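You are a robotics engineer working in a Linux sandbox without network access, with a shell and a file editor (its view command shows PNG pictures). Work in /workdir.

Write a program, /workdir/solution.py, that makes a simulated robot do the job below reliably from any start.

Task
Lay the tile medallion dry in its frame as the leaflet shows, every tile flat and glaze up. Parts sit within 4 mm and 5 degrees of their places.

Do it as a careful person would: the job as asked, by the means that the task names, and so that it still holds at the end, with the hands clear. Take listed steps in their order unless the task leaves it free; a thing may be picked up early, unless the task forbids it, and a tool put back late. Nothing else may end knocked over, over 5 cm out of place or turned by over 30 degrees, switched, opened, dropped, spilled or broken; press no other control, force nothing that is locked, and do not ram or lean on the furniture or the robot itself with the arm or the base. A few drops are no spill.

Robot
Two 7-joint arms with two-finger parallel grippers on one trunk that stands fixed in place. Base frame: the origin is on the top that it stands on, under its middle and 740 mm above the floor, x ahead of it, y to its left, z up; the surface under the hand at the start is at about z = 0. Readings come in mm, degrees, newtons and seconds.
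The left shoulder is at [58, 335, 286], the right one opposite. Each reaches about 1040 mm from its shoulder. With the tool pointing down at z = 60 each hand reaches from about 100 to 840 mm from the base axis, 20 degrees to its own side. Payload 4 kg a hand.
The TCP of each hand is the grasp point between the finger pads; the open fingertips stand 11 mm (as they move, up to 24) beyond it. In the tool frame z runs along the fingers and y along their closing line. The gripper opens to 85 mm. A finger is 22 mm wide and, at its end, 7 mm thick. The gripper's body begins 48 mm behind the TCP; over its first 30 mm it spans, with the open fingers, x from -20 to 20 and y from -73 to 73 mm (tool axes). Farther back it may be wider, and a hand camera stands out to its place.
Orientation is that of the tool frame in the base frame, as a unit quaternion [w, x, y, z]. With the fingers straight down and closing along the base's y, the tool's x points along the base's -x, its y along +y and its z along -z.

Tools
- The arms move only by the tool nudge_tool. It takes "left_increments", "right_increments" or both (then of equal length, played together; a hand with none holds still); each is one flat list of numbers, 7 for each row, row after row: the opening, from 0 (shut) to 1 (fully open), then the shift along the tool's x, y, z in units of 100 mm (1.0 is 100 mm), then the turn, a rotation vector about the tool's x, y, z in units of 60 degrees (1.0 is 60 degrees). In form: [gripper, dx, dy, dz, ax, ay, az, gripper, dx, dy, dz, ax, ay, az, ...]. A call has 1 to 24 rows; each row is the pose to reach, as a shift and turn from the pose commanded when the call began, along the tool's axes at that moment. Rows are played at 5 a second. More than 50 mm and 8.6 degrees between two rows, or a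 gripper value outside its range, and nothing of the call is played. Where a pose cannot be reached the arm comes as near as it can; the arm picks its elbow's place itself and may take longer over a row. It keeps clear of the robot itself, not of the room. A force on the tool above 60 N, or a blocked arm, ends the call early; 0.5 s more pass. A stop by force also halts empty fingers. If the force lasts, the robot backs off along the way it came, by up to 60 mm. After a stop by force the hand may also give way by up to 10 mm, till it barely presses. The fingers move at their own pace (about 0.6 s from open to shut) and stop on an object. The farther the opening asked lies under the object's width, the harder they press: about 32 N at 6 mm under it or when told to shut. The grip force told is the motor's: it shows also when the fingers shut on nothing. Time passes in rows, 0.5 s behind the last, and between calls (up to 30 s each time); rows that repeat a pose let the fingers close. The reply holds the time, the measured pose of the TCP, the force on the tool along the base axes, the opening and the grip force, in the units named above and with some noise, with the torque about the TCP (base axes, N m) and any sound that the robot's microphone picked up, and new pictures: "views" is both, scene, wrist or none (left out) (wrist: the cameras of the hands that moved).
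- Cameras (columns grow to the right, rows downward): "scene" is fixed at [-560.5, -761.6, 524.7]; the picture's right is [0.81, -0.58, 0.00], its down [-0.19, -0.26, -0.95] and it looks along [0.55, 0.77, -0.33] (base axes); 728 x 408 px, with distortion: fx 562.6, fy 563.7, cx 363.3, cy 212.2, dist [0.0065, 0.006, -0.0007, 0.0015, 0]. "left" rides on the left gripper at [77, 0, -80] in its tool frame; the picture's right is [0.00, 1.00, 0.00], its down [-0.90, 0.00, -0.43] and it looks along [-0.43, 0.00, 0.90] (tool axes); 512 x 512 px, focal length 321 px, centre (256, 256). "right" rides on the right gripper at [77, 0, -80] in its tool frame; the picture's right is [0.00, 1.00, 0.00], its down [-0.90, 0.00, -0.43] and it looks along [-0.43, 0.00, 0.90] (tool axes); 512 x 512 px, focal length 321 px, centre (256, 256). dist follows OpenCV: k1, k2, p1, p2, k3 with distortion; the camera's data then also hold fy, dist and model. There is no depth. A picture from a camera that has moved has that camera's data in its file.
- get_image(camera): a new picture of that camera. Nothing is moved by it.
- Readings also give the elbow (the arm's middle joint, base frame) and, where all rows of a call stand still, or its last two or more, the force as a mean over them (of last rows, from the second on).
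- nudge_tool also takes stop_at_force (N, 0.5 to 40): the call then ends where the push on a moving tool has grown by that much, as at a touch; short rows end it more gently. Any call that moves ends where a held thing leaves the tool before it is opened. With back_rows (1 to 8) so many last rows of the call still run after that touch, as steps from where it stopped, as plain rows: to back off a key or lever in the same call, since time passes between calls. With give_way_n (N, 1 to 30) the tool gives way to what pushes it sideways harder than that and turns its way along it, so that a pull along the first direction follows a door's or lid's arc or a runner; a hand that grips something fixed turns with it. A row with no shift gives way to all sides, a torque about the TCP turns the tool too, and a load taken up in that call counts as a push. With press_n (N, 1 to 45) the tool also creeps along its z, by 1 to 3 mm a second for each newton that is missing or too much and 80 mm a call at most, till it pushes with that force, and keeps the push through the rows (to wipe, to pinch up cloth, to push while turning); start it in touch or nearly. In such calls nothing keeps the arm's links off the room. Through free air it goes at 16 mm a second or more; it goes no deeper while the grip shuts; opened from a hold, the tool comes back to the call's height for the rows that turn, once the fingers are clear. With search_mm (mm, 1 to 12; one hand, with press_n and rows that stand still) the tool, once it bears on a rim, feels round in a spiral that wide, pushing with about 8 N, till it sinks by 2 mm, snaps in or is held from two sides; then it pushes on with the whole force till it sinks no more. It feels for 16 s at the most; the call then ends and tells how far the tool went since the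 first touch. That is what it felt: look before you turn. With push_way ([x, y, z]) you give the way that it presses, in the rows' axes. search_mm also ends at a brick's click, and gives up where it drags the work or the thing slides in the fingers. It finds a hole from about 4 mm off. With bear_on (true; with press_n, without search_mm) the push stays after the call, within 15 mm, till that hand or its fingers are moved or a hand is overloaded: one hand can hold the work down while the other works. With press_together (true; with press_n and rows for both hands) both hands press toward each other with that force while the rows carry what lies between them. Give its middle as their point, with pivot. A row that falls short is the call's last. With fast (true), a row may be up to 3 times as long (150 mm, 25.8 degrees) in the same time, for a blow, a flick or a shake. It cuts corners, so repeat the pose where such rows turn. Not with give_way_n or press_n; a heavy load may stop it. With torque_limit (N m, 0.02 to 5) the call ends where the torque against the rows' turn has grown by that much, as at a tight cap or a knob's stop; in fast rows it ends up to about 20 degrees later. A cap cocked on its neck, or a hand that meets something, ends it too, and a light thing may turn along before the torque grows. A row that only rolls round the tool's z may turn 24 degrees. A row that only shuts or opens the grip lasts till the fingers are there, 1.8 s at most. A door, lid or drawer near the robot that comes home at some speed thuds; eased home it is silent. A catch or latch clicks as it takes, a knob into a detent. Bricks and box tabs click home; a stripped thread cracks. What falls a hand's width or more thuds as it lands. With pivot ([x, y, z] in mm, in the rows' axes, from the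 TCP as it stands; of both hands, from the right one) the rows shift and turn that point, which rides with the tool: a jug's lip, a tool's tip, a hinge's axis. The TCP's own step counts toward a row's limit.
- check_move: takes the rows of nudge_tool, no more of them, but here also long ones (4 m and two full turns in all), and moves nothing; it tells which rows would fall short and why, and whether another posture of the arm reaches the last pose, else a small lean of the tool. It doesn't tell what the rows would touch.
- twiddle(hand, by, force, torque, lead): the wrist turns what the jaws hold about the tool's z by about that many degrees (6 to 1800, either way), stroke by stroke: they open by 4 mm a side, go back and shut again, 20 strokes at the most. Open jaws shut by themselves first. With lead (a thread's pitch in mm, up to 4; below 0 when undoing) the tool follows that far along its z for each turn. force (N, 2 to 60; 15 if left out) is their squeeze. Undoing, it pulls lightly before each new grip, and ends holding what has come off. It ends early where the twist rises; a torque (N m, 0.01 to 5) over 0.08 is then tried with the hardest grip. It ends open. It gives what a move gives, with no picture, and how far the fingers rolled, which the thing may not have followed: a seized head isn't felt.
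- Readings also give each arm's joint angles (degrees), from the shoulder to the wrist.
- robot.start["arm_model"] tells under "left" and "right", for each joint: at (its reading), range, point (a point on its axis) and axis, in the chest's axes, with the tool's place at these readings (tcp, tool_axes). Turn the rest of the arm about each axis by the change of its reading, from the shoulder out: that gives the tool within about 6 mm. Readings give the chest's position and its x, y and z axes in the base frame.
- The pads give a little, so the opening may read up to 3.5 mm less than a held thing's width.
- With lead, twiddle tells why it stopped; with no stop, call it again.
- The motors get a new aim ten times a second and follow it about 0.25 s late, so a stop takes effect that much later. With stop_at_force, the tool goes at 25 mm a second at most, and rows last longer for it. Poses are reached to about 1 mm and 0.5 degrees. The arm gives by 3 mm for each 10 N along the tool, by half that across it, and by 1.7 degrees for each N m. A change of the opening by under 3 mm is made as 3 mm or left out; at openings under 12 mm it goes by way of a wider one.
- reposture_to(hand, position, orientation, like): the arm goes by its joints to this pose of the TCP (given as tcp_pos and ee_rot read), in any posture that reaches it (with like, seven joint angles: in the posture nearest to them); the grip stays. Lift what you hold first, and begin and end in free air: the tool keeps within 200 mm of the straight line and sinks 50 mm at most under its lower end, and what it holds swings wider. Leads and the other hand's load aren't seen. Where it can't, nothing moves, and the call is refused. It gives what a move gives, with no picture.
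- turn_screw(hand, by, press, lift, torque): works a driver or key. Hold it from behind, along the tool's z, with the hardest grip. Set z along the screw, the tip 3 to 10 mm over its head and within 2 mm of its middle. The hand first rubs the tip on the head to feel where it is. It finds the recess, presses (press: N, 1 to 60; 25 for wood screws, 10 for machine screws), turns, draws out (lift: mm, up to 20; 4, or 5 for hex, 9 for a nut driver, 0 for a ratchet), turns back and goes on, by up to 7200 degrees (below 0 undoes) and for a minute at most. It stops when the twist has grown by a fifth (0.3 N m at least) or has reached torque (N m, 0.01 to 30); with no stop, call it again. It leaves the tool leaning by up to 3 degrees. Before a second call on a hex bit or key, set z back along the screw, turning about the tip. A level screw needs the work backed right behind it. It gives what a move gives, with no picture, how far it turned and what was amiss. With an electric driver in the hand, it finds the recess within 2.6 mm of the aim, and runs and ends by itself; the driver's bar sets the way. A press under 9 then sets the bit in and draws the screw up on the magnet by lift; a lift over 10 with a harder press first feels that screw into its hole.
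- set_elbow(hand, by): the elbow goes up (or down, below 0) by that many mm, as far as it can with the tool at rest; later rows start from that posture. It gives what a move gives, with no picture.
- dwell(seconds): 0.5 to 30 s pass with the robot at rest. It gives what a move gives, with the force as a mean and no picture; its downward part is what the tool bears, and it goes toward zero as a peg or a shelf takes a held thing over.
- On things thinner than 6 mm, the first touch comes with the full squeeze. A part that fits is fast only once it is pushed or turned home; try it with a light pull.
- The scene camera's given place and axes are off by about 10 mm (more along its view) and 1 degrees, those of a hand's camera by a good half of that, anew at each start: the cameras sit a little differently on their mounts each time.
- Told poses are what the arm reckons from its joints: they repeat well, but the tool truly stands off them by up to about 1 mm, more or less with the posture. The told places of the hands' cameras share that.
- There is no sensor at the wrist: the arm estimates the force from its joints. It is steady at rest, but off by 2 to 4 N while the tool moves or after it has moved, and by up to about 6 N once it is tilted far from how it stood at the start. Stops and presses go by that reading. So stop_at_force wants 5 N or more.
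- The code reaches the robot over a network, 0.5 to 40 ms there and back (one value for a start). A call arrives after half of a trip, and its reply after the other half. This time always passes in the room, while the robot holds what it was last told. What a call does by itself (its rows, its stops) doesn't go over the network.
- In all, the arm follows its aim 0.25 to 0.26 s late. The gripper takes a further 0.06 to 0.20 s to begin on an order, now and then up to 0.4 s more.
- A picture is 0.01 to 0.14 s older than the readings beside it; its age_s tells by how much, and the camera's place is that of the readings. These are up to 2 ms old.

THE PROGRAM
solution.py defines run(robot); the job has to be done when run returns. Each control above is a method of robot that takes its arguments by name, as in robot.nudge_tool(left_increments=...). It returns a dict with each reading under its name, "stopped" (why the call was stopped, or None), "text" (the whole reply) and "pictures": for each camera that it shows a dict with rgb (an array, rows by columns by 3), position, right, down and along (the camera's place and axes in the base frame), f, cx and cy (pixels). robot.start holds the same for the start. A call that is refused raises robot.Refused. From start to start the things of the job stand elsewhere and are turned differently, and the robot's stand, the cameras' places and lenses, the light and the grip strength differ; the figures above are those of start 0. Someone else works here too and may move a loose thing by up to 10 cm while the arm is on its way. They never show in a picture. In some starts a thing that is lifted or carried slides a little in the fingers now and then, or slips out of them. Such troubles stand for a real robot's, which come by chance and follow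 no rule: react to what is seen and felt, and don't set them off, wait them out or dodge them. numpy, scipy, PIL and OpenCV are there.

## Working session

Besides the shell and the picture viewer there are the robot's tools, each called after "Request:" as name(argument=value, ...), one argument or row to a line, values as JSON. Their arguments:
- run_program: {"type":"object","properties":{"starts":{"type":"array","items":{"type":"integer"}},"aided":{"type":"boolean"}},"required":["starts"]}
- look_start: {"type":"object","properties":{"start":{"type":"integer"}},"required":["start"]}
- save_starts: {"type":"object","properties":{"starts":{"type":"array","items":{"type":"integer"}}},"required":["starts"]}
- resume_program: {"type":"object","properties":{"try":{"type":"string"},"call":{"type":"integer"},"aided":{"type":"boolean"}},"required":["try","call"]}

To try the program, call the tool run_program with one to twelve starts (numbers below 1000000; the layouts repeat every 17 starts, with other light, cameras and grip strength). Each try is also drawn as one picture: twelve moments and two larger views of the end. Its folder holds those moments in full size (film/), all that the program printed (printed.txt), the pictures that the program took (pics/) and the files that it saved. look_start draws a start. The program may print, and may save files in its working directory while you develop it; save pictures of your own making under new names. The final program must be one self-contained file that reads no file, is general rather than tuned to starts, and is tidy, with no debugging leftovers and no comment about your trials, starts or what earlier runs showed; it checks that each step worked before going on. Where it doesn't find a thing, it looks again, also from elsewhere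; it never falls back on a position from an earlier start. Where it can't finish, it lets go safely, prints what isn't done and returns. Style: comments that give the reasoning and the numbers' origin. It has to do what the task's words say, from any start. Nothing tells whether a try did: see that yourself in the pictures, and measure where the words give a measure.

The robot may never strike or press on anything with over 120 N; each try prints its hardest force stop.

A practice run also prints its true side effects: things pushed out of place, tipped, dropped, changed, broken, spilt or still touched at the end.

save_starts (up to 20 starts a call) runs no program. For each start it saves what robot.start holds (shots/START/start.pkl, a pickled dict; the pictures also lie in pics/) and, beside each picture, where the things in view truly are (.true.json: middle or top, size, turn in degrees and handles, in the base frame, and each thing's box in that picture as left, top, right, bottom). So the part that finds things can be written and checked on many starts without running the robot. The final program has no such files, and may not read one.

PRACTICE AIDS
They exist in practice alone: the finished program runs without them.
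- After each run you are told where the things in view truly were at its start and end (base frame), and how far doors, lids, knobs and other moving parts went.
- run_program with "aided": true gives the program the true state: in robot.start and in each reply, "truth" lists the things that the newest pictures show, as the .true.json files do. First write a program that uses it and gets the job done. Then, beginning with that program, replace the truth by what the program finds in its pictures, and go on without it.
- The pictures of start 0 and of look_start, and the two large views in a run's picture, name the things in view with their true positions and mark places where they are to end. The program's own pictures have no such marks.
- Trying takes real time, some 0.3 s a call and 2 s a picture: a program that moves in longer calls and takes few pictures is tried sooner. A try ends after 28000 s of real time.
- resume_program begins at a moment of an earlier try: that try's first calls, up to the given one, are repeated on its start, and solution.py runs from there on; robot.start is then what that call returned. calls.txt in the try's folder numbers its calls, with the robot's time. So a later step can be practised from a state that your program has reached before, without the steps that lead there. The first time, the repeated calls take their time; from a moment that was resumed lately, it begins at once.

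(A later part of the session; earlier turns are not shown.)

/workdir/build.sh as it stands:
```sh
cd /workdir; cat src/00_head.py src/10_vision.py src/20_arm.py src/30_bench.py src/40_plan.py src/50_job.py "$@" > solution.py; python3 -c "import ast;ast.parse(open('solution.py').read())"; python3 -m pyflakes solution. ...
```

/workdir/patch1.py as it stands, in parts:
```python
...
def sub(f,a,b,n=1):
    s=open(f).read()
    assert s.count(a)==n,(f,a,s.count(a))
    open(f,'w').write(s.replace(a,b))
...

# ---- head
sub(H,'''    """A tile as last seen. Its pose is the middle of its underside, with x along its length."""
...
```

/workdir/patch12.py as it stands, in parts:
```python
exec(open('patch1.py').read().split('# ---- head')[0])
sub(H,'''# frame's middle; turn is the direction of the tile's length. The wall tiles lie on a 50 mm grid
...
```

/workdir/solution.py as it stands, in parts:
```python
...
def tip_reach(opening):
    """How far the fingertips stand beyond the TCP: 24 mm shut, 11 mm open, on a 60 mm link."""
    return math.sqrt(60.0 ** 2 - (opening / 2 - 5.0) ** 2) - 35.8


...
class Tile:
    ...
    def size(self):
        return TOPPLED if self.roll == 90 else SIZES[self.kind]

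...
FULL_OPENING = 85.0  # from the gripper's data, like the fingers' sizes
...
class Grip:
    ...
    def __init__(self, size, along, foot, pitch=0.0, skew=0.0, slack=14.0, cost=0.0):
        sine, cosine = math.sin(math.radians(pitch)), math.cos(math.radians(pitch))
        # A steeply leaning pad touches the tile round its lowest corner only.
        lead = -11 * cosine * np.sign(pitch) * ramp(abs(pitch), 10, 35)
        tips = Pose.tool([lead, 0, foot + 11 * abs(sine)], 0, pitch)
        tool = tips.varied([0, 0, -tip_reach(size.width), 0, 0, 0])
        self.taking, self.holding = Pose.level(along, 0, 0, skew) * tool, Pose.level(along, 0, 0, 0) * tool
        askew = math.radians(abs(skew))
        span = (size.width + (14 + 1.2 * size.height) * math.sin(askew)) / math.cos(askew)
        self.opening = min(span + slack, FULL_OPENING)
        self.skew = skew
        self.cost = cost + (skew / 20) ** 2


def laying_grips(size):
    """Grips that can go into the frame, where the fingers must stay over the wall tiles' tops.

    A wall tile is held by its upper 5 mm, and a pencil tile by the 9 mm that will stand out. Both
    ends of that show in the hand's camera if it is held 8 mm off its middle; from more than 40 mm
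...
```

```bash
cd /workdir && cat src/30_bench.py && sed -n 95,240p src/40_plan.py
```

```text
# ---------------------------------------------------------------------------------------------
# What lies on the table
# ---------------------------------------------------------------------------------------------

# Spreads for fit_tile: a tile that lies on something known can only slide and spin.
LYING = (5.0, 5.0, 0.3, 0.1, 0.1, 4.0)


class Bench:
    """The frame and the tiles, as last seen."""

    def __init__(self, body, frame):
        self.body, self.frame = body, frame
        self.loose, self.laid = [], {}
        self.mirages = []  # tiles that a closer look did not bear out

    def place(self, slot):
        return self.frame * Pose.level(slot.u, slot.v, FLOOR, slot.turn)

    def blocks(self, but=None):
        """Pose, length, width and height of all that lies about."""
        rails = [self.frame.spun(turn).varied([0, (INNER + OUTER) / 2, 0, 0, 0, 0]) for turn in (0, 90, 180, 270)]
        return ([(self.frame, 2 * BOARD, 2 * BOARD, FLOOR)] + [(rail, 2 * OUTER, OUTER - INNER, RIM) for rail in rails]
                + [(tile.pose, *tile.size[:3]) for tile in (*self.loose, *self.laid.values()) if tile is not but])

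    def ground(self, points, margin=0.0, but=None):
        """The height of what is under points, or within a margin beside them."""
        return np.max([np.where(plan_distance(points, pose, length, width) < margin, pose.p[2] + height, 0.0)
                       for pose, length, width, height in self.blocks(but)], 0)

    def gap(self, points, but=None):
        """How far points are from the frame and from the tiles (below 0 inside them)."""
        gaps = []
        for pose, *extent in self.blocks(but):
            local = np.abs(pose.inverse()(points) - UP * extent[2] / 2) - np.array(extent) / 2
            gaps.append(np.linalg.norm(np.maximum(local, 0), axis=-1) + np.minimum(local.max(-1), 0))
        return np.min(gaps, 0)

    def on_frame(self, tile):
        return plan_distance(tile.pose(tile.footprint(-2, 8)), self.frame, 2 * OUTER, 2 * OUTER).min() < 0

    def resting(self, tile, pose, margin, but=None):
        """The pose in which a tile comes to rest when let down at pose: the lowest for its middle."""
        local = tile.footprint(margin, 3)
        under = self.ground(pose.flattened(0)(local), but=but or tile)
        if np.ptp(under) < 0.5:
            return pose.flattened(under.max())
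        z, along, across = linprog([1, 0, 0], A_ub=-np.c_[np.ones(len(local)), local[:, :2]], b_ub=-under,
                                   bounds=[(None, None), (-0.6, 0.6), (-0.6, 0.6)]).x
        return Pose([*pose.p[:2], z], turned(pose.yaw, *np.degrees(np.arctan([-along, across]))))

    def slides(self, tile, goal):
        """Whether a tile can be slid straight to goal without having to climb onto anything."""
        start = tile.pose.flattened(0)
        goal = Pose.level(*goal.p[:2], 0, start.yaw + wrap(goal.yaw - start.yaw, tile.period))
        heights = [self.resting(tile, start.toward(goal, share), -2.0).p[2] for share in np.linspace(0, 1, 9)]
        return np.diff(heights).max() < 0.3

    # ----- looking for tiles

    def search(self, view, kind, grid):
        points = grid.points(0)
        allowed = self.body.table.holds(points)
        if self.body.leaflet is not None:  # its drawings look like tiles
            sheet = self.body.leaflet.varied([0, 0, 0, 0, -LEAFLET_LEAN, 0]).inverse()
            eye, local = sheet(view.pose.p), sheet(points + UP * 10)
            crossing = eye + (local - eye) * (eye[0] / (eye[0] - local[..., :1] + 1e-9))
            allowed &= ~((eye[0] * local[..., 0] < 0) & (np.abs(crossing[..., 1]) < LEAFLET_WIDTH / 2)
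                         & (crossing[..., 2] < LEAFLET_HEIGHT / math.cos(math.radians(LEAFLET_LEAN))))
        laid = [np.vstack([tile.pose(tile.footprint(2, 200) + UP * z) for z in (0, tile.size.height)])
                for tile in self.laid.values() if tile.kind == kind]
        # A tile on the frame lies on its floor, on its rails or on other tiles: 12 to 22 mm up.
        ground = np.where(plan_distance(points, self.frame, 2 * BOARD, 2 * BOARD) < 0, 18.0, 0.0)
        return find_tiles(view, kind, grid, ground, allowed, laid)

    @staticmethod
    def clash(tile, others):
        """Whether a tile is only another sighting of one of the others."""
        points = tile.pose(tile.footprint(-2, 6))
        return any(np.mean(other.distance(points) < (12 if other.kind == tile.kind else 0)) > 0.4 for other in others)

    def take_stock(self, views):
        """List the loose tiles anew, from pictures of the whole table."""
        found, spots = [], work_area(20.0).points(0)
        for view in views:
            shown = spots[view.shows(view.project(spots)) & self.body.table.holds(spots)]
            if len(shown):
                grid = Grid(shown.min(0) - 50, shown.max(0) + 50, 2.0)
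                found += [tile for kind in SIZES for tile in self.search(view, kind, grid)]
        self.loose = []
        for tile in sorted(found, key=lambda tile: -tile.score):
            wanted = sum(slot.kind == tile.kind and slot not in self.laid for slot in SLOTS)
            if (sum(other.kind == tile.kind for other in self.loose) < wanted and not self.clash(tile, self.loose)
                    and not (tile.score < 0.8 and self.clash(tile, self.mirages))):
                self.loose.append(tile)

    def measure(self, view, tile, pose):
        """Fit a tile's edges from a rough pose, on whatever is there. Returns it so, and the fit's quality."""
        def fitted(roll, margin):
            guess = Tile(tile.kind, pose, roll=roll)
            for reach in (7.0, 3.0):
                guess.pose = guess.pose.flattened(0)
                if margin is not None:
                    guess.pose = self.resting(guess, guess.pose, margin, tile)
                fit = fit_tile(view, guess, LYING, reach)
                guess.pose = fit.pose
            if shows_underside(view, guess):
                guess.roll = 180
            # Seen from aside, a pencil tile is about as wide standing as lying: a change needs good grounds.
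            return guess, quality(fit) - 0.12 * (roll != tile.roll % 180)

        # Whether it rests on an edge that it barely reaches cannot be told from above, so try both.
        margins = (-2.0, 0.5) if self.on_frame(tile.at(pose)) else (None, -2.0)
        rolls = (0, 90) if tile.kind == "pencil" else (0,)
        return max(itertools.starmap(fitted, itertools.product(rolls, margins)), key=lambda result: result[1])

    def find_again(self, view, tile):
        """Bring a loose tile's pose up to date from a close picture; tells whether it shows there."""
        # It may have been moved by 100 mm, and half a pencil tile reaches 82 mm farther.
        grid = Grid(tile.pose.p[:2] - 210, tile.pose.p[:2] + 210, 1.5)
        others = [other for other in self.loose if other is not tile and other.kind == tile.kind]
        found = [seen for seen in self.search(view, tile.kind, grid) if not self.clash(seen, others)]
        if not found:
            return False
        seen = max(found, key=lambda seen: seen.score - np.linalg.norm(seen.pose.p - tile.pose.p) / 400)
        measured, fitness = self.measure(view, tile, seen.pose)
        tile.vague, tile.score = fitness < 0.65, 1.0
        if tile.vague:
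            tile.pose = self.resting(tile, seen.pose, -2.0)
        else:
            tile.pose, tile.roll = measured.pose, measured.roll
        return True

    # ----- measuring against the frame

    def frame_shift(self, view, load=None):
        """What carries the frame's pose to where one picture shows it, or None if it does not.

        An arm stands off its readings by up to 1 mm, which changes with its posture.
        """
        # A pencil tile's brown flank passes for wood, so the rail's edge next to it is left out.
        hidden = [self.proud_part(tile, 3.0 if tile.kind == "pencil" else 0.0) for tile in self.laid.values()]
        if load is not None:
            hidden.append(view.tool(load.corners()))
        fit = fit_outline(view, "wood", self.frame, FRAME_OUTLINE, (1.2, 1.2, 0.3, 0.15, 0.15, 0.6), 3.5, hidden)
        return fit.pose * self.frame.inverse() if mean_support(fit) > 0.35 else None

    @staticmethod
    def proud_part(tile, margin=0.0):
        """The corners of what shows of a laid tile over the rails."""
        return np.maximum(tile.corners(margin), [-math.inf, -math.inf, RIM])

    def check_laid(self, view, slots):
        """Check laid tiles against the frame; returns the slots whose tiles did not show flat and glaze up."""
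        shift = self.frame_shift(view)
        return [slot for slot in slots if shift is None or not self.shows_laid(view, shift, slot)]

    def shows_laid(self, view, shift, slot):
        """Whether a tile shows in its slot; a wall tile's pose is brought up to date."""
        if slot.kind == "pencil":
            # It was felt into a slot with 2 mm of play, and brown against brown measures no better than that.
            return shows_glaze(view, Tile(slot.kind, shift * self.place(slot)))
        tile = self.laid[slot].moved(shift)
        taller = [shift(self.proud_part(other)) for other in self.laid.values() if other.kind == "pencil"]
        fit = fit_tile(view, tile, LYING, 4.0, taller)
        # Perched on a neighbour or a rail, a corner is 8 to 10 mm high, which perspective shows.
        free = fit_tile(view, tile.at(fit.pose), (3, 3, 3, 6, 6, 3), 4.0, taller)
        if quality(fit) <= 0.6 or tile.at(free.pose).corners()[:, 2].max() > FLOOR + tile.size.height + 4.5:
            return False
        self.laid[slot].pose = (shift.inverse() * fit.pose).flattened(FLOOR)
        return True



    def free_places(self, tile):
        """Level poses at which a tile would lie on the table with room for the fingers round it."""
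        spots = work_area(30.0).points(0).reshape(-1, 3)
        spots = spots[self.body.table.holds(spots) & (self.bench.gap(spots + UP * 5, but=tile) > 30)]
        poses = [Pose.level(x, y, 0, yaw) for x, y, _ in spots for yaw in range(0, 180, 30)]
        if not poses:
            return []
        points = place_all(poses, tile.footprint(0, 25) + UP * 5)
        free = ((self.bench.gap(points, but=tile).min(1) > 28) & (self.body.clearance(points).min(1) > 50)
                & self.body.table.holds(place_all(poses, tile.footprint(50, 300))).all(1))
        return [pose.spun(turn) for pose in itertools.compress(poses, free) for turn in (0, 180)]

    def place_to_spare(self, arm):
        """The nearest free place to which an arm can bring the tile that it holds."""
        held = arm.load.moved(arm.aim)
        places = self.free_places(held)
        tools = [place * arm.load.pose.inverse() for place in places]
        costs = (self.reach_costs(arm, tools) if places else np.zeros(0)) + [
            np.linalg.norm(place.p - held.pose.p) / 200 + angle_between(place, held.pose) / 90 for place in places]
        for i in np.argsort(costs)[:20]:
            if np.isfinite(costs[i]) and arm.route(arm.aim, tools[i].shifted(UP * PASSING_HEIGHT), arm.load):
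                return places[i]
        raise Trouble("there is no free place within reach")

    def direct_plans(self, slot, tiles):
        """Plans to take a tile straight into the frame.

        A pencil tile's ends hardly show in the fingers, so it has to be gripped exactly: off the bare table.
        """
        grips = laying_grips(SIZES[slot.kind])
        tiles = [tile for tile in tiles if tile.kind == slot.kind and not tile.roll and not tile.vague
                 and (tile.kind != "pencil" or tile.pose.p[2] < 1)]
        for arm in self.arms:
            laying, goals = self.laying_costs(arm, slot, grips)
            for tile in tiles:
                picking, poses = self.pick_costs(arm, tile, grips)
                for cost, pose, grip, goal in zip(picking + laying, poses, grips, goals):
                    yield Plan(cost + np.linalg.norm(goal.p - pose.p) / 1500, arm, tile, pose, grip, goal, True)

    def relay_plans(self, tile):
        """Plans to put a tile down where one of the hands can take it on into the frame."""
        places = self.free_places(tile)
        if not places:
            return
        slot = next(slot for slot in SLOTS if slot.kind == tile.kind and slot not in self.bench.laid)
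        laying = laying_grips(SIZES[tile.kind])
        onward = np.full(len(places) // 2, math.inf)
        for arm in self.arms:
            best = np.min(self.laying_costs(arm, slot, laying)[0] + [grip.cost for grip in laying])
            costs = self.reach_costs(arm, [place * laying[0].holding for place in places])
            onward = np.minimum(onward, best + 2 * costs.reshape(-1, 2).min(1))
        onward = np.repeat(onward, 2) + [np.linalg.norm(place.p - tile.pose.p) / 600 for place in places]
        grips = fetching_grips(tile)
        for arm in self.arms:
            picking, poses = self.pick_costs(arm, tile, grips)
            for i in np.argsort(picking)[:3]:
                if np.isfinite(picking[i]):
                    turns = np.array([abs(wrap(place.yaw - poses[i].yaw)) / 400 for place in places])
                    costs = onward + turns + self.reach_costs(arm, [place * grips[i].holding for place in places])
                    for j in np.argsort(costs)[:8]:
                        yield Plan(RELAY_COST + picking[i] + costs[j], arm, tile, poses[i], grips[i], places[j], False)

    @staticmethod
    def carrying_route(plan):
        start = (plan.pose * plan.grip.taking).shifted(UP * max(PASSING_HEIGHT - plan.pose.p[2], 15))
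        goal = plan.goal.at_height(PASSING_HEIGHT) * plan.grip.holding
        return plan.arm.route(start, goal, plan.tile.at(plan.grip.holding.inverse()))

    def first_passable(self, plans):
        plans = sorted((plan for plan in plans if np.isfinite(plan.cost)), key=lambda plan: plan.cost)
        return next(filter(self.carrying_route, plans[:40]), None)

    def plan(self, slot, tiles):
        """The cheapest way to bring one of the tiles into a slot or nearer to it, or None."""
        best = self.first_passable(self.direct_plans(slot, tiles))
        if best is None or best.cost > RELAY_COST:
            relays = [plan for tile in tiles for plan in self.relay_plans(tile)]
            best = self.first_passable(relays + ([best] if best else []))
        return best

    def approved_plan(self, slot, tile):
        """The cheapest plan for a tile to which the robot's own check has no objection, or None."""
        for _ in range(8):
            plan = self.plan(slot, [tile])
            if plan is None:
                break
            arm, carrying = plan.arm, self.carrying_route(plan)
            taking, leaving = plan.pose * plan.grip.taking, plan.goal * plan.grip.holding
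            if arm.can_visit(carrying[0], taking, *carrying[::12], leaving):
                return plan
            arm.shunned.append(leaving if arm.can_visit(carrying[0], taking) else taking)
        return None

    def way_out(self, tile):
        """The nearest place to which a tile can be slid so that the fingers have room beside it, or None."""
        grips = laying_grips(tile.size)
        for distance, direction in itertools.product((15, 30, 50), range(0, 360, 30)):
            goal = self.bench.resting(tile, tile.pose.shifted(turned(direction) @ [distance, 0, 0]), -2.0)
            if (self.bench.slides(tile, goal) and self.body.table.holds(goal(tile.footprint(0, 300))).all()
                    and self.body.clearance(goal(tile.footprint(0, 25))).min() > 0
                    and any(self.pick_costs(arm, tile, grips, goal)[0].min() < 5 for arm in self.arms)):
                return goal
        return None

    def meeting(self, giver):
        """Where the other hand can take a rolled pencil tile by its two free faces, or None.

        What was the tile's y will then point up. The hands stand at right angles to each other,
        each leaning about 45 degrees to its own side.
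        """
        taker, held = self.body.other(giver), giver.load.pose.inverse()
        size = SIZES["pencil"] if giver.load.roll == 90 else TOPPLED
        upright = Pose([0, -size.height / 2, size.width / 2], turned(0, 0, -90))
        # 80 mm between the two hands' fingers leave 40 mm between their knuckles.
        along = np.clip(held.p[0] - math.copysign(80, held.p[0]), -62, 62)
        ahead = 180 if giver.outward > 0 else 0
        poses = [Pose([x, y, z], turned(ahead + yaw, 0, lean)) for x, y, z, yaw, lean in itertools.product(
            range(200, 700, 60), range(-240, 241, 60), (85, 140, 210), (0, 20, -20, 40, -40, 60, -60), (45, 35, 55))]
        P = np.array([pose.p for pose in poses])
        costs = self.reach_costs(giver, [pose * held for pose in poses], giver.load)
        # Should the tile slip, it had best not fall far, nor onto anything.
        costs += P[:, 2] / 70 + 0.7 * (self.bench.gap(P * [1, 1, 0]) < 40) + 9 * ~self.body.table.holds(P)
        choices = []
        for turn in (0, 180):
            holding = Pose.level(along, 0, 0, turn) * Grip(size, 0, 0.3 * size.height).holding
            apart = np.linalg.norm(held(HAND_BALLS[:, :3])[:, None] - (upright * holding)(HAND_BALLS[:, :3]), axis=-1)
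            apart = np.min(apart - HAND_BALLS[:, 3] - HAND_BALLS[:, 3:])
            tools = [pose * upright * holding for pose in poses]
            total = costs + self.reach_costs(taker, tools) + 2 * ramp(apart, 35, 5)
            choices += [(total[i], Meeting(poses[i] * held, tools[i], holding)) for i in np.argsort(total)[:15]]
        for cost, meeting in sorted(choices, key=lambda choice: choice[0]):
            if (np.isfinite(cost) and giver.route(giver.aim, meeting.giving.varied(STANDOFF), giver.load)
                    and taker.route(taker.rest, meeting.taking.varied(STANDOFF))):
                return meeting
        return None
```

```bash
cd /workdir && sed -n 1,300p src/50_job.py
```

```text
# ---------------------------------------------------------------------------------------------
# The job
# ---------------------------------------------------------------------------------------------

# Places from which each hand looks over the table: heading, radius and pitch for Arm.overlook.
# A wall may stand beside the table, so no hand goes much farther aside than it does at the start.
OVERLOOKS = ((50, 280, 18), (-8, 600, 25), (-5, 330, 5), (-55, 320, 0))
OTHER_OVERLOOKS = ((62, 240, 10), (25, 520, 20), (15, 280, -10), (-35, 480, 15), (-75, 260, -10))

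# How far off its place, in mm and degrees, a tile is set right, and how far it may stay if that
# does not help. The task allows 4 mm and 5 degrees; the rest is for the error of measuring.
NEAT, TOLERABLE = (2.0, 2.0), (3.2, 4.0)
DRAGS = 3
# Nine tiles take nine to fifteen steps if all goes well; the rest is for slips and second tries.
STEPS, SETBACKS = 90, 12


class Job:
    def __init__(self, robot):
        self.body = Body(robot)
        self.arms = list(self.body.arms.values())
        self.bench = self.planner = None
        self.begun = set()  # the slots whose turn has come
        self.drags = dict.fromkeys(SLOTS, 0)
        self.shaken = False  # whether laid tiles may have been pushed since they were measured

    # ----- getting to know the table

    def look_over(self, overlooks):
        views = []
        for arm in self.arms:
            arm.park()
        for arm in self.arms:
            for overlook in overlooks:
                try:
                    arm.swing(arm.overlook(*overlook))
                except Trouble as trouble:
                    print("One view is left out:", trouble)
                    continue
                views.append(arm.look())
            arm.swing(arm.rest)
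        return views

    def frame_views(self, arm, frame, distance):
        """Pictures of the frame with the hand turned, and with the frame on either side in them."""
        views = []
        for roll, aside in ((-100, 0.22), (-100, -0.22), (-10, 0.25), (10, -0.25), (100, 0.22), (100, -0.22)):
            pose = arm.viewpoint(frame.p + UP * RIM, distance, arm.heading(frame.p) + 180 + roll, aside=aside)
            if pose is not None:
                arm.travel(pose)
                views.append(arm.look())
        return views

    def survey(self):
        """Find the table, the frame, the leaflet and the tiles, and calibrate both cameras."""
        for arm in self.arms:  # the leaflet's place is not known yet, so get above it first
            arm.rise(arm.rest.p[2] - 20 - arm.aim.p[2])
        for arm in self.arms:
            arm.swing(arm.rest)
        views = []
        for overlooks in (OVERLOOKS, OTHER_OVERLOOKS):
            views += self.look_over(overlooks)
            for arm in self.arms:
                arm.camera.balance([view for view in views if view.camera is arm.camera])
            for view in views:
                view.refresh()
            frame = find_frame(views)
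            self.body.table = Table(views)
            if frame is not None:
                self.body.leaflet = find_leaflet(self.body.table, frame)
            if self.body.leaflet is not None:
                break
        else:
            raise Trouble("the frame or the leaflet is not to be seen")

        close = []
        for distance in (290, 340):
            close += [view for arm in self.arms for view in self.frame_views(arm, frame, distance)]
            exact = calibrate(close, frame)
            for view in views + close:
                view.refresh()
            exact = exact and turn_to_top(exact, close)
            if exact:
                break
        else:
            raise Trouble("the frame's edges or its TOP mark could not be made out")

        self.body.table = Table(views + close)
        self.body.leaflet = find_leaflet(self.body.table, exact) or self.body.leaflet
        self.bench = Bench(self.body, exact)
        self.planner = Planner(self.body, self.bench)
        self.bench.take_stock(views + close)
        if len(self.bench.loose) < len(SLOTS):  # one that is not on the list might be knocked
            self.bench.take_stock(views + close + self.look_over(OTHER_OVERLOOKS))

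    def survey_again(self):
        """Find the leaflet and the loose tiles afresh, when things are not as they were last seen."""
        views = self.look_over(OVERLOOKS + OTHER_OVERLOOKS)
        self.body.leaflet = find_leaflet(Table(views), self.bench.frame) or self.body.leaflet
        self.bench.take_stock(views + [self.view_frame(0)])

    def look_at(self, point, distance, yaw, pitch=0.0, arm=None):
        """A picture of a point, or None: with the given arm if it can, else with the one that is better placed."""
        for arm in sorted(self.arms, key=lambda other: (other is not arm, other.awkwardness(point))):
            pose = arm.viewpoint(point, distance, yaw(arm), pitch)
            if pose is not None:
                arm.asked_opening = FULL_OPENING
                arm.travel(pose)
                if arm.opening < FULL_OPENING - 2:
                    arm.set_fingers(FULL_OPENING)
                return arm.look()
        return None

    def view_frame(self, turn):
        middle = self.bench.frame.p + UP * RIM
        for distance in (230, 330):
            view = self.look_at(middle, distance, lambda arm: arm.heading(middle) + 180 + turn)
            if view is not None:
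                return view
        raise Trouble("no hand can look at the frame")

    def inspect(self, tile, plan):
        """Look closely at a loose tile, along it and as the plan would take it; it may have been moved."""
        def yaw(arm):
            wished = (plan.pose * plan.grip.taking).tool_angles[0] if plan else arm.heading(tile.pose.p) + 180
            return wished + wrap(tile.pose.yaw - wished, tile.period) + turn

        seen = False
        for distance, turn in ((200, 0), (330, 0), (200, 0), (240, 80)):
            pitch = plan.grip.taking.tool_angles[1] if plan else 0.0
            expected = tile.pose.p
            view = self.look_at(expected + UP * 10, distance, yaw, pitch, plan and plan.arm)
            if view is not None and self.bench.find_again(view, tile):
                seen = True
                # Only near the middle of a close picture is a tile sure to show whole.
                if not tile.vague and distance < 300 and np.linalg.norm(tile.pose.p - expected) < 30:
                    break
        if not seen:
            self.bench.loose.remove(tile)
            self.bench.mirages.append(tile)
            raise Missing(f"no {tile.kind} tile shows near {tile.pose.p[:2].round()}")
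        tile.vague |= tile.misses >= 2  # it may lean on something
        tile.fallen &= tile.vague or tile.pose.p[2] > 1

    # ----- taking up and putting down

    def pick(self, plan):
        """Take a tile and lift it, after a last look from just above it."""
        arm, tile, grip = plan.arm, plan.tile, plan.grip

        def over(tool):
            return tool.shifted(UP * (tile.corners()[:, 2].max() + 12 - tip_height(tool, grip.opening)))

        arm.asked_opening = grip.opening
        arm.travel(over(plan.pose * grip.taking))
        arm.set_fingers(grip.opening)
        tile.pose = plan.pose
        measured, fitness = self.bench.measure(arm.look(), tile, tile.pose)
        if fitness > 0.55:
            changed = (measured.roll != tile.roll and not tile.vague) or angle_between(measured.pose, tile.pose) > 8
            tile.pose, tile.roll = measured.pose, measured.roll
            if changed:
                raise Trouble(f"from close by, the {tile.kind} tile lies otherwise than it seemed to")
        elif not tile.vague:
            raise Trouble(f"the {tile.kind} tile is no longer where it was seen")
        tool = tile.pose * grip.taking
        if arm.falls_short([over(tool), tool]):
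            raise Trouble(f"the {arm.hand} arm cannot get down to the {tile.kind} tile")
        arm.trim(over(tool))

        # The grip is only a few millimetres deep, so feel for the surface that the tile lies on.
        deepest = tool.shifted(UP * (tile.pose.p[2] - tip_height(tool, grip.opening)))
        if tile.pose.tilt < 1 and self.bench.gap(deepest(finger_points(grip.opening)) + UP * 3, but=tile).min() > 2:
            if arm.feel(deepest.shifted(-UP * 3)):
                error = tip_height(arm.pose, arm.opening) - tile.pose.p[2]
                if error > 3:
                    raise Trouble(f"the fingers met something {error:.0f} mm too high")
                tool = tool.shifted(UP * error)
        elif arm.feel(tool) and arm.pose.p[2] > tool.p[2] + 1.5:
            if arm.pose.p[2] > tool.p[2] + tile.size.height / 2 or not tile.vague:
                raise Trouble(f"the fingers met something beside the {tile.kind} tile")
            tool = arm.aim.shifted(UP * 1.5)
        arm.trim(tool)

        # 6 mm under its width gives the full squeeze. Openings under 12 mm go by way of a wider one.
        arm.set_fingers(0 if tile.kind == "pencil" else tile.size.width - 8)
        if tile.vague and tile.kind == "pencil":
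            tile.roll = 90 if arm.opening > 16 else 0
        width = tile.size.width
        if not width - 3 < arm.opening < (grip.opening - 3 if grip.skew or tile.vague else width + 2.5):
            raise Trouble(f"the fingers shut to {arm.opening:.0f} mm on the {tile.kind} tile")
        landed = arm.pose.inverse()(tool.p) * [1, 0, 1]
        arm.load = tile.at(grip.holding.inverse().shifted(landed))
        self.bench.loose.remove(tile)
        arm.rise(15)
        arm.clear_up()

    @staticmethod
    def measure_load(arm, view):
        """See how the tile sits in the fingers: it can slide down the pads and swing between them."""
        load = arm.load
        arm.check_load()
        # The pads centre it. A wall tile's crisp edges also show what the camera is still off by.
        aside = 0.05 if load.kind == "pencil" else 0.6
        fits = [fit_tile(view, load.moved(view.tool), (3, aside, 0.3, 0.05, 0.3, aside), 4.0)]
        if quality(fits[0]) < 0.75 or fits[0].support[0::2][fits[0].seen[0::2] >= 4].min(initial=1) < 0.5:
            tips = Pose([0, 0, tip_reach(arm.opening)], np.eye(3))
            starts = [view.tool * tips.varied([along, 0, down, 0, swing, 0]) * tips.inverse()
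                      for swing in (0, 5, -5, 12, -12, 20, -20) for along in (0, 7, -7) for down in (0, 3)]
            fits += [fit_tile(view, load.moved(start), (4, aside, 1.5, 0.05, 4, aside), 4.0) for start in starts]
        if load.kind == "pencil":
            # Its dull ends are easily mixed up with the rails' edges, so only a swing that shows clearly,
            # with both ends in view, is believed. One that goes unseen evens out as it is felt down.
            fits = [fit for fit in fits[1:] if quality(fit) > 0.85 and fit.seen.min() >= 4]
        elif max(map(quality, fits)) < 0.45:
            raise Trouble(f"the {load.kind} tile does not show in the fingers as it should")
        if fits:
            load.pose = view.tool.inverse() * max(fits, key=lambda fit: round(quality(fit), 1)).pose

    @staticmethod
    def let_go(arm):
        """Open just enough to clear the tile, and go up."""
        tile = arm.load.moved(arm.pose)
        arm.set_fingers(arm.opening + 7)
        arm.load = None
        arm.rise(40)
        return tile

    def put_down(self, arm, goal):
        """Set the held tile on the table at goal."""
        tool = goal * arm.load.pose.inverse()
        arm.travel(tool.shifted(UP * PASSING_HEIGHT))
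        arm.feel(tool.shifted(-UP * 7), SEATING_FORCE)
        arm.check_load()
        # A tile that has slid in the fingers hangs lower, and one end of it lower still.
        if arm.pose.p[2] > tool.p[2] + 9:
            arm.shunned.append(tool)
            raise Trouble("something lies where the tile was to be put down")
        tile = self.let_go(arm)
        tile.pose = tile.pose.flattened(0)
        self.bench.loose.append(tile)

    def roll_back(self, giver, spare):
        """Hand a rolled pencil tile over to the other hand, which sets it down rolled back by a quarter.

        One hand alone would have to lie on the table for that. If the hands cannot meet with
        this grip, the tile is put down at spare, to be taken anew.
        """
        taker = self.body.other(giver)
        giver.travel(spare.at_height(PASSING_HEIGHT) * giver.load.pose.inverse())
        view = giver.look()
        self.measure_load(giver, view)
        if glaze_side(view, giver.load.moved(view.tool)) < 0:
            giver.load.pose = giver.load.pose.spun(180)
        meeting = self.planner.meeting(giver)
        if meeting is None:
            giver.shunned.append(spare * giver.load.pose.inverse())
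            self.put_down(giver, self.planner.place_to_spare(giver))
            return
        planned = giver.load.pose
        try:
            giver.travel(meeting.giving.varied(STANDOFF))
            taker.asked_opening = 45.0
            taker.travel(meeting.taking.varied(STANDOFF), alone=False)
            taker.set_fingers(45.0)
            giver.move(meeting.giving, stride=15.0)
            self.measure_load(giver, giver.look())
            giver.trim(meeting.giving * planned * giver.load.pose.inverse())
            if taker.falls_short([meeting.taking]):
                raise Trouble("the hands cannot get near enough to each other")
            self.hand_over(giver, taker, meeting)
        except Trouble:
            giver.shunned.append(meeting.giving)
            taker.shunned.append(meeting.taking)
            raise
        self.put_down(taker, self.planner.place_to_spare(taker))

    @staticmethod
    def hand_over(giver, taker, meeting):
        """Whichever hand ends up empty backs away; the giver lets go only once the taker holds."""
        taken = Tile("pencil", meeting.holding.inverse(), roll=giver.load.roll - 90)
        try:
            if taker.feel(meeting.taking):
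                raise Trouble("the taking hand met something")
            taker.set_fingers(0)
            if abs(taker.opening - taken.size.width) > 2.5:
                raise Trouble(f"the taking hand shut to {taker.opening:.0f} mm on the pencil tile")
            giver.load, taker.load = None, taken
        finally:
            empty = giver if giver.load is None else taker
            empty.set_fingers(45.0)
            empty.move(empty.aim.varied(STANDOFF), stride=15.0)

    def steer(self, arm, goal):
        """Bring the held tile over goal. Returns what carries poses into this arm's reckoning there."""
        under = self.bench.ground(goal(arm.load.footprint(4, 5))).max()
        arm.clear_up()
        if np.linalg.norm((arm.aim(arm.load.pose.p) - goal.p)[:2]) > 10:
            arm.travel(goal.at_height(PASSING_HEIGHT) * arm.load.pose.inverse())
        for _ in range(2):
```

```bash
cd /workdir && sed -n 300,600p src/50_job.py
```

```text
        for _ in range(2):
            view = arm.look()
            self.measure_load(arm, view)
            shift = self.bench.frame_shift(view, arm.load)
            if shift is None:
                arm.shunned.append(goal * arm.load.pose.inverse())
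                raise Trouble("the frame does not show under the held tile")
            arm.trim(shift * goal.at_height(max(under, RIM) + 4) * arm.load.pose.inverse())
        return shift

    def lay_wall_tile(self, arm, slot, goal):
        """Lower it 3 mm clear of its neighbours, slide it up to them, and let go.

        Beside a neighbour one finger has to stay above that, so the tile sinks its last 6 mm alone.
        """
        clear = self.bench.frame.R @ [*slot.home, 0] * -3.0
        shift = self.steer(arm, goal.shifted(clear))
        tool = goal * arm.load.pose.inverse()
        tips = tool(np.vstack([finger_points(arm.opening), finger_points(arm.opening + 7)]))
        under = self.bench.ground(tips, margin=1.0)
        lift = max(0.0, np.max(under + 1.0 - tips[:, 2]))
        tool = shift * tool.shifted(UP * lift)
        touched = arm.feel(tool.shifted(clear - UP * (0 if lift else 2.5)))
        arm.check_load()
        early = arm.pose.p[2] - tool.p[2]
        # It may have slid down the pads by 5 mm; on a rail or a neighbour it would stand 8 or 10 mm high.
        if early > max(2.2, 5.5 - lift):
            raise Trouble(f"the {slot.name} stopped {early:.0f} mm too high")
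        arm.trim(tool.shifted(UP * (early + 0.7 if touched else 0)))

    def lay_pencil_tile(self, arm, slot, goal):
        """Set it on the rails at its corner, slide it in off them, and lower it into its slot.

        The wall tiles stand 2 mm over the rails, so sliding in pushes back any that is in the way.
        """
        corner = self.bench.frame.R @ [*slot.home, 0]
        along = goal.R[:, 0] * (corner @ goal.R[:, 0])
        out = corner - along
        onto = 3.5 * out + 2.0 * along
        # Its slot is 2 mm wider than it is. Later tries allow for a tile that has slid along in the fingers.
        for inward, back in ((0.6, 0.5), (1.3, 2.5), (0.0, 4.5), (1.3, 1.0)):
            tool = self.steer(arm, goal.shifted(onto)) * goal * arm.load.pose.inverse()
            arm.feel(tool.shifted(onto + UP * (RIM - FLOOR - 5)), SEATING_FORCE)
            arm.check_load()
            on_rail = arm.pose.p[2] - tool.p[2]
            if on_rail > RIM - FLOOR + 6:
                raise Trouble(f"the {slot.name} stopped {on_rail:.0f} mm over the floor")
            entry = -inward * out - back * along
            arm.trim(tool.shifted(entry + UP * (on_rail + 0.4)))
            arm.feel(tool.shifted(entry - UP * 4.5), SEATING_FORCE)
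            arm.check_load()
            seated = arm.pose.p[2] - tool.p[2]
            # With one end still on a rail, the grip would stay 2 mm high at least.
            if seated < 1.2 or on_rail - seated > RIM - FLOOR - 1:
                arm.feel(tool.shifted(0.4 * corner + UP * (seated + 0.3)))
                return
            print(f"The {slot.name} stands {seated:.0f} mm high; trying again.")
        raise Trouble(f"the {slot.name} does not go into its slot")

    @staticmethod
    def feels_level(arm, tile):
        """Feel the top of a laid pencil tile. With one end on a rail, its middle is 4 mm too high."""
        arm.set_fingers(0)
        tips = arm.aim(UP * tip_reach(0))
        top = tile.pose.p + UP * tile.size.height
        tool = arm.aim.shifted([*(top - tips)[:2], top[2] - tip_height(arm.aim, 0)])
        arm.move(tool.at_height(arm.aim.p[2]), tool.shifted(UP * 20), stride=15.0)
        arm.feel(tool.shifted(-UP * 3.5))
        proud = arm.pose.p[2] - tool.p[2]
        arm.rise(45)
        arm.set_fingers(FULL_OPENING)
        return abs(proud) < 2

    def carry_in(self, plan, slot):
        """Lay the held tile in its slot, and make sure that it lies there."""
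        arm = plan.arm
        self.measure_load(arm, arm.look())
        (self.lay_pencil_tile if slot.kind == "pencil" else self.lay_wall_tile)(arm, slot, plan.goal)
        arm.check_load()
        self.let_go(arm)
        tile = Tile(slot.kind, plan.goal)
        self.bench.loose.append(tile)  # till it is known to lie flat
        if slot.kind == "pencil" and not self.feels_level(arm, tile):
            raise Trouble(f"the {slot.name} does not lie flat in its slot")
        self.bench.laid[slot] = self.bench.loose.pop()
        if self.bench.check_laid(arm.look(), [slot]):
            self.review([slot])

    def free_hand(self, arm, on_the_spot):
        """Put down what a hand still holds, at a free place or on the spot, and lift the fingers clear."""
        if arm.load is not None and arm.holds_load():
            if on_the_spot:
                arm.feel(arm.aim.shifted(-UP * (arm.aim(arm.load.corners())[:, 2].min() + 4)))
            else:
                arm.clear_up()
                self.put_down(arm, self.planner.place_to_spare(arm))
        if arm.load is not None:
            tile, arm.load = arm.load.moved(arm.pose), None
            tile.pose, tile.fallen = self.bench.resting(tile, tile.pose, -2.0), True
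            self.bench.loose.append(tile)
            arm.set_fingers(max(arm.opening, tile.size.width) + 7)
        elif arm.asked_opening < max(arm.opening - 3, 5):  # shut on something that it was not meant to hold
            arm.set_fingers(min(max(arm.opening + 10, 30), FULL_OPENING))
        # A pencil tile that has fallen across a laid one stands 52 mm high.
        arm.clear_up(60.0)

    def recover(self):
        """After trouble: leave both hands empty and clear."""
        for arm in sorted(self.arms, key=lambda arm: arm.load is not None):
            for attempt in range(5):
                try:
                    self.free_hand(arm, on_the_spot=attempt >= 3)
                    break
                except MISHAPS as trouble:
                    print(f"While freeing the {arm.hand} hand: {trouble}.")

    # ----- checking and setting right

    def off_place(self, slot, limits):
        return np.any(np.greater(self.bench.laid[slot].offset(self.bench.place(slot)), limits))

    def review(self, slots):
        """Measure laid tiles from above; those that do not show in their places count as loose."""
        for turn in (0, 70, -70):
            if slots:
                slots = self.bench.check_laid(self.view_frame(turn), slots)
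        for slot in slots:
            print(f"The {slot.name} does not show flat in its place.")
            self.bench.loose.append(self.bench.laid.pop(slot))

    def drag(self, tile, goal):
        """Slide a tile toward goal under two fingertips, where they have no room to grip it."""
        choices = []
        for arm, turn in itertools.product(self.arms, (0, 90, 180, 270)):
            # Fingertips far apart along the tile steer its turn best.
            opening = float(np.clip((tile.size.length if turn % 180 else tile.size.width) - 25, 0, 60))
            height = tile.pose.p[2] + tile.size.height + tip_reach(opening)
            tool = Pose.tool([*tile.pose.p[:2], height], tile.pose.yaw + turn)
            cost = self.planner.reach_costs(arm, [tool, tool.shifted((goal.p - tile.pose.p) * [1, 1, 0])]).sum()
            choices.append((cost - opening / 30, arm, tool, opening))
        cost, arm, tool, opening = min(choices, key=lambda choice: choice[0])
        if math.isinf(cost):
            raise Trouble(f"no hand can press on the {tile.kind} tile")
        arm.asked_opening = opening
        arm.travel(tool.shifted(UP * 30))
        arm.set_fingers(opening)
        if not arm.feel(tool.shifted(-UP * 5)):
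            raise Trouble(f"no {tile.kind} tile is felt under the fingers")
        # 2.5 mm of the arm's give make 8 N. The arm and the pads yield 1 mm before the tile follows.
        arm.follow([arm.aim.at_height(arm.pose.p[2] - 2.5)])
        way = (goal.p - tile.pose.p) * [1, 1, 0]
        turn = wrap(goal.yaw - tile.pose.yaw, tile.period)
        arm.follow([arm.aim.shifted(way * (1 + 1 / max(np.linalg.norm(way), 1))).spun(-turn)], 3.0)
        arm.rise(45)
        arm.set_fingers(FULL_OPENING)
        tile.pose = Pose(goal.p, turned(tile.pose.yaw + turn - goal.yaw) @ goal.R)
        return arm

    def set_right(self, slot):
        """Drag a laid wall tile onto its place; if that has not helped, it is to be taken up again."""
        if self.drags[slot] >= DRAGS:
            self.bench.loose.append(self.bench.laid.pop(slot))
            self.drags[slot] = 0
            raise Trouble(f"the {slot.name} stays off its place")
        self.drags[slot] += 1
        arm = self.drag(self.bench.laid[slot], self.bench.place(slot))
        self.shaken = True
        if self.bench.check_laid(arm.look(), [slot]):
            self.review([slot])

    def adopt(self, tile):
        """Count a wall tile as laid if it lies flat in the frame and can be slid to a place whose turn has come."""
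        if tile.kind != "pencil" and not tile.vague and tile.pose.tilt < 1 and abs(tile.pose.p[2] - FLOOR) < 1:
            for slot in self.begun.difference(self.bench.laid):
                place = self.bench.place(slot)
                distance, turn = tile.offset(place)
                if slot.kind == tile.kind and distance < 70 and turn < 20 and self.bench.slides(tile, place):
                    self.bench.loose.remove(tile)
                    self.bench.laid[slot] = tile
                    return True
        return False

    # ----- one tile after the other

    def strays(self):
        """Loose tiles that have to be seen to before any other."""
        return [tile for tile in self.bench.loose if tile.fallen or self.bench.on_frame(tile)]

    def advance(self, slot):
        """Bring a tile into a slot, or one stage nearer to it."""
        bench, planner = self.bench, self.planner
        if not any(tile.kind == slot.kind for tile in bench.loose):
            self.survey_again()
        tiles = self.strays()[-1:] or [tile for tile in bench.loose if tile.kind == slot.kind]
        if not tiles:
            raise Trouble(f"no loose {slot.kind} tile is to be seen")
        plan = planner.plan(slot, tiles)
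        tile = plan.tile if plan else tiles[0]
        self.inspect(tile, plan)
        self.shaken |= bench.on_frame(tile)
        if self.adopt(tile):
            return
        plan = planner.approved_plan(slot, tile)
        if plan is None:
            goal = planner.way_out(tile)
            if goal is None:
                raise Trouble(f"no hand can get at the {tile.kind} tile")
            self.drag(tile, goal)
            return
        try:
            self.pick(plan)
        except Trouble:
            plan.arm.shunned.append(plan.pose * plan.grip.taking)
            tile.misses += 1
            raise
        if plan.final:
            self.carry_in(plan, slot)
        elif tile.roll and not tile.vague:
            self.roll_back(plan.arm, plan.goal)
        else:
            self.put_down(plan.arm, plan.goal)

    def next_slot(self):
        """The first slot that is empty, or whose tile should be set right; None if there is none."""
        for slot in SLOTS:
            if slot not in self.bench.laid or self.off_place(slot, NEAT if self.drags[slot] < DRAGS else TOLERABLE):
                return slot
        return None

    def step(self):
        """Do the next thing that is due; tells whether the job is done."""
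        if self.shaken and not self.strays():
            self.review(list(self.bench.laid))
            self.shaken = False
        slot = self.next_slot()
        if slot is None:
            return True
        self.begun.add(slot)
        if slot in self.bench.laid:
            self.set_right(slot)
        else:
            self.advance(slot)
        self.shaken |= self.next_slot() is None  # the whole medallion gets a last look
        return False

    def work(self):
        """Go on till the job is done, or till setbacks follow each other with no new tile laid."""
        self.survey()
        setbacks, furthest, lost = 0, 0, False
        for _ in range(STEPS):
            try:
                if lost:
                    lost = False
                    self.survey_again()
                if self.step():
                    return
            except MISHAPS as trouble:
                print(f"Setback: {trouble}.")
                self.recover()
                setbacks += 1
                if setbacks >= SETBACKS:
                    break
                self.shaken = True
                lost = isinstance(trouble, (Bump, Missing)) or setbacks % 4 == 0
            if len(self.bench.laid) > furthest:
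                setbacks, furthest = 0, len(self.bench.laid)
        raise Trouble("too many tries have not helped")

    def undone(self):
        return [slot for slot in SLOTS
                if self.bench is None or slot not in self.bench.laid or self.off_place(slot, TOLERABLE)]


def run(robot):
    job = Job(robot)
    try:
        job.work()
    except MISHAPS as trouble:
        print(f"Giving up: {trouble}.")
    for arm in job.arms:
        try:
            arm.park()
        except MISHAPS as trouble:
            print(f"While clearing the hands: {trouble}.")
    if job.undone():
        print("Not done:", ", ".join(slot.name for slot in job.undone()))
    else:
        print("All nine tiles lie in their places.")
```

```bash
cd /workdir && cp solution.py old/final_c_pre.py && cp -r src old/src_final_c_pre && cat > patch13.py <<'EOF'
exec(open('patch1.py').read().split('# ---- head')[0])
sub(P, """        self.cost = cost + (skew / 20) ** 2
""", """        self.cost = cost + (skew / 20) ** 2
        # Skewed, one pad comes first with its higher corner. If that is not 2 mm under the tile's top,
        # the pad's lower edge meets the top edge, and rides up on it unless it is steep enough.
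        corner = foot + tip_reach(size.width) - tip_reach(min(span, FULL_OPENING)) + 22 * abs(sine)
        if corner > size.height - 2 and math.sin(askew) * cosine > 0.6 * abs(sine):
            self.cost += 4
""")
EOF
python3 patch13.py && sh build.sh && awk 'length>120' solution.py && cat t_plan.py | head -40 && time python3 t_plan.py 2>&1 | tail -60
```

```text
2124 solution.py
exec(open('lib.py').read()+open('src/20_arm.py').read()+open('src/30_bench.py').read()+open('src/40_plan.py').read())
def qR(q): return Rotation.from_quat([q[1],q[2],q[3],q[0]]).as_matrix()
class R: pass
maps=[]
for f in sorted(glob.glob('runs/00[67]_*/log.pkl')):
    st=int(f.split('start')[1].split('/')[0]); t0=time.time()
    if len(sys.argv)>1 and str(st) not in sys.argv: continue
    T=json.load(open(f'shots/{st%17}/pics/000_scene.true.json'))['things']
    r=R(); r.start=pickle.load(open(f'shots/{st%17}/start.pkl','rb')); body=Body(r)
    cams={};V={'left':[],'right':[]}
    for tag,h,last,r in pickle.load(open(f,'rb')):
        p=r['pictures'][h]
        if h not in cams: cams[h]=Camera(p,Pose(last[h+'_tcp_pos'],qR(last[h+'_ee_rot'])))
        V[h].append(View(cams[h],p,85))
    for h in V: cams[h].balance(V[h])
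    A=V['left']+V['right']
    for v in A: v.refresh()
    fr=find_frame(A)
    Lf=[t for t in T if t['name']=='leaflet'][0]
    fr=[fr.spun(90*k) for k in range(4) if abs(wrap(fr.yaw+90*k-Lf['yaw']))<45][0]
    body.table=Table(A); body.leaflet=find_leaflet(body.table,fr)
    maps.append(cv2.resize((body.table.bare*150+body.table.top*100).astype(np.uint8),None,fx=.7,fy=.7)[...,None].repeat(3,2))
    b=Bench(body,fr); b.take_stock(A); pl=Planner(body,b)
    err=[min(np.linalg.norm(d.pose.p[:2]-t['centre'][:2]) for t in T if d.kind in t['name']) for d in b.loose]
    s=f'{st} n{len(b.loose)} err{max(err):.0f} min{min(d.score for d in b.loose):.2f} t{time.time()-t0:.0f} |'; t0=time.time()
    for slot in SLOTS:
        tiles=[t for t in b.loose if t.kind==slot.kind]
        for k in range(3):
            p=pl.plan(slot,tiles)
            if p is None: s+=f' NONE{[t.pose.p[:2].round() for t in tiles]}'; break
            g=p.grip.taking
            s+=f' {p.arm.hand[0]}{p.cost:.1f}'
            if not p.final or p.cost>1.5: s+=f"({'' if p.final else 'R'}{slot.kind[0]}{p.pose.p[0]:.0f},{p.pose.p[1]:.0f} a{g.p[0]:.0f} p{g.tool_angles[1]:.0f} s{g.tool_angles[0]:.0f})"
            p.tile.pose=p.goal; tiles=[p.tile]
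            if p.final: b.loose.remove(p.tile); b.laid[slot]=p.tile; break
    print(s,f't{time.time()-t0:.0f}',flush=True)
sheet(maps,7,'v/a.png')
17 n9 err12 min0.95 t4 | r0.9 r1.7(s307,-193 a-8 p-5 s0) r0.4 l4.5(Rg186,481 a-3 p-24 s0) r0.1 l1.9(c417,575 a-21 p-5 s0) r0.5 l1.8(p458,364 a-13 p-5 s0) l3.6(Rp92,-145 a0 p0 s0) r0.2 l2.1(p161,647 a-6 p-10 s0) t4
18 n9 err17 min0.98 t3 | l0.2 l0.5 l0.6 r0.4 l0.8 r0.3 r1.1 l1.1 l4.2(Rp189,482 a-4 p-24 s0) l0.4 t2
19 n9 err15 min0.95 t4 | l1.0 r0.4 r1.3 r1.5(g204,393 a21 p5 s0) l1.4 r0.5 l1.3 r1.8(p348,-273 a-4 p-5 s0) l1.8(p194,594 a-4 p-5 s0) t1
20 n9 err6 min0.99 t4 | l0.9 r0.2 r1.6(c152,-14 a-2 p-5 s0) l3.1(g226,605 a-23 p-10 s0) l6.5(Rc150,403 a-34 p-24 s0) r0.1 l0.8 r1.3 r2.0(p311,-284 a-13 p-5 s0) l1.3 t3
21 n9 err7 min0.99 t4 | l0.9 l0.2 r1.2 r1.2 l12.6(Rc153,-306 a6 p45 s-24) l0.5 l0.1 r1.1 r2.0(p338,-441 a-6 p-10 s0) l2.4(p297,340 a-6 p-10 s0) t2
22 n9 err12 min0.97 t3 | l0.1 r1.6(s51,83 a-8 p-5 s0) l0.2 l0.1 r0.2 l0.5 l0.6 l0.6 r1.5 t1
23 n9 err21 min0.99 t4 | r0.5 l0.2 l0.3 r1.4 l0.3 r0.2 l1.6(p330,404 a-4 p-5 s0) r3.2(p243,-443 a-28 p-10 s0) r3.4(p250,-381 a-28 p-10 s0) t5
24 n9 err18 min0.98 t3 | l0.3 r0.1 r0.2 r2.6(g792,-24 a35 p10 s0) l0.7 l0.1 r0.4 l0.6 l8.5(Rp914,157 a9 p45 s24) l0.3 t2
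25 n9 err8 min0.98 t3 | l0.4 l0.7 r0.4 l2.0(g293,475 a-13 p-10 s0) l0.6 r0.3 r0.7 r1.7(p336,-379 a-4 p-5 s0) l2.4(p298,368 a-6 p-10 s0) t1
26 n9 err12 min0.97 t3 | r0.8 r0.2 r0.9 r2.2(g212,423 a23 p10 s0) l1.9(c243,704 a-21 p-5 s0) r0.7 l1.6(p434,501 a-13 p-5 s0) r1.7(p317,-182 a-4 p-5 s0) l4.9(Rp157,538 a-4 p-24 s12) r0.1 t2
27 n9 err21 min0.94 t3 | r0.2 r0.5 r0.6 l2.2(g293,-164 a-13 p-10 s0) l4.7(Rc199,426 a-19 p-24 s0) r0.4 r1.1 l2.0(p384,403 a-6 p-10 s0) l2.5(p277,529 a-6 p-10 s0) l1.3 t2
28 n9 err9 min0.98 t3 | r0.5 r0.4 r0.8 l2.4(g483,366 a-13 p-10 s0) l1.9(c327,-329 a-11 p-5 s0) l0.7 l1.5 l2.8(p228,612 a-15 p-10 s0) r2.6(p292,423 a31 p10 s0) t1
29 n9 err8 min0.97 t3 | r1.4 l0.1 r0.2 l4.4(Rg794,265 a3 p24 s12) l0.1 l8.2(Rc945,196 a23 p45 s-12) l0.2 l0.1 l0.7 l1.4 r2.8(p779,30 a44 p10 s0) t3
real	1m12.920s
user	1m14.152s
sys	0m2.541s
```

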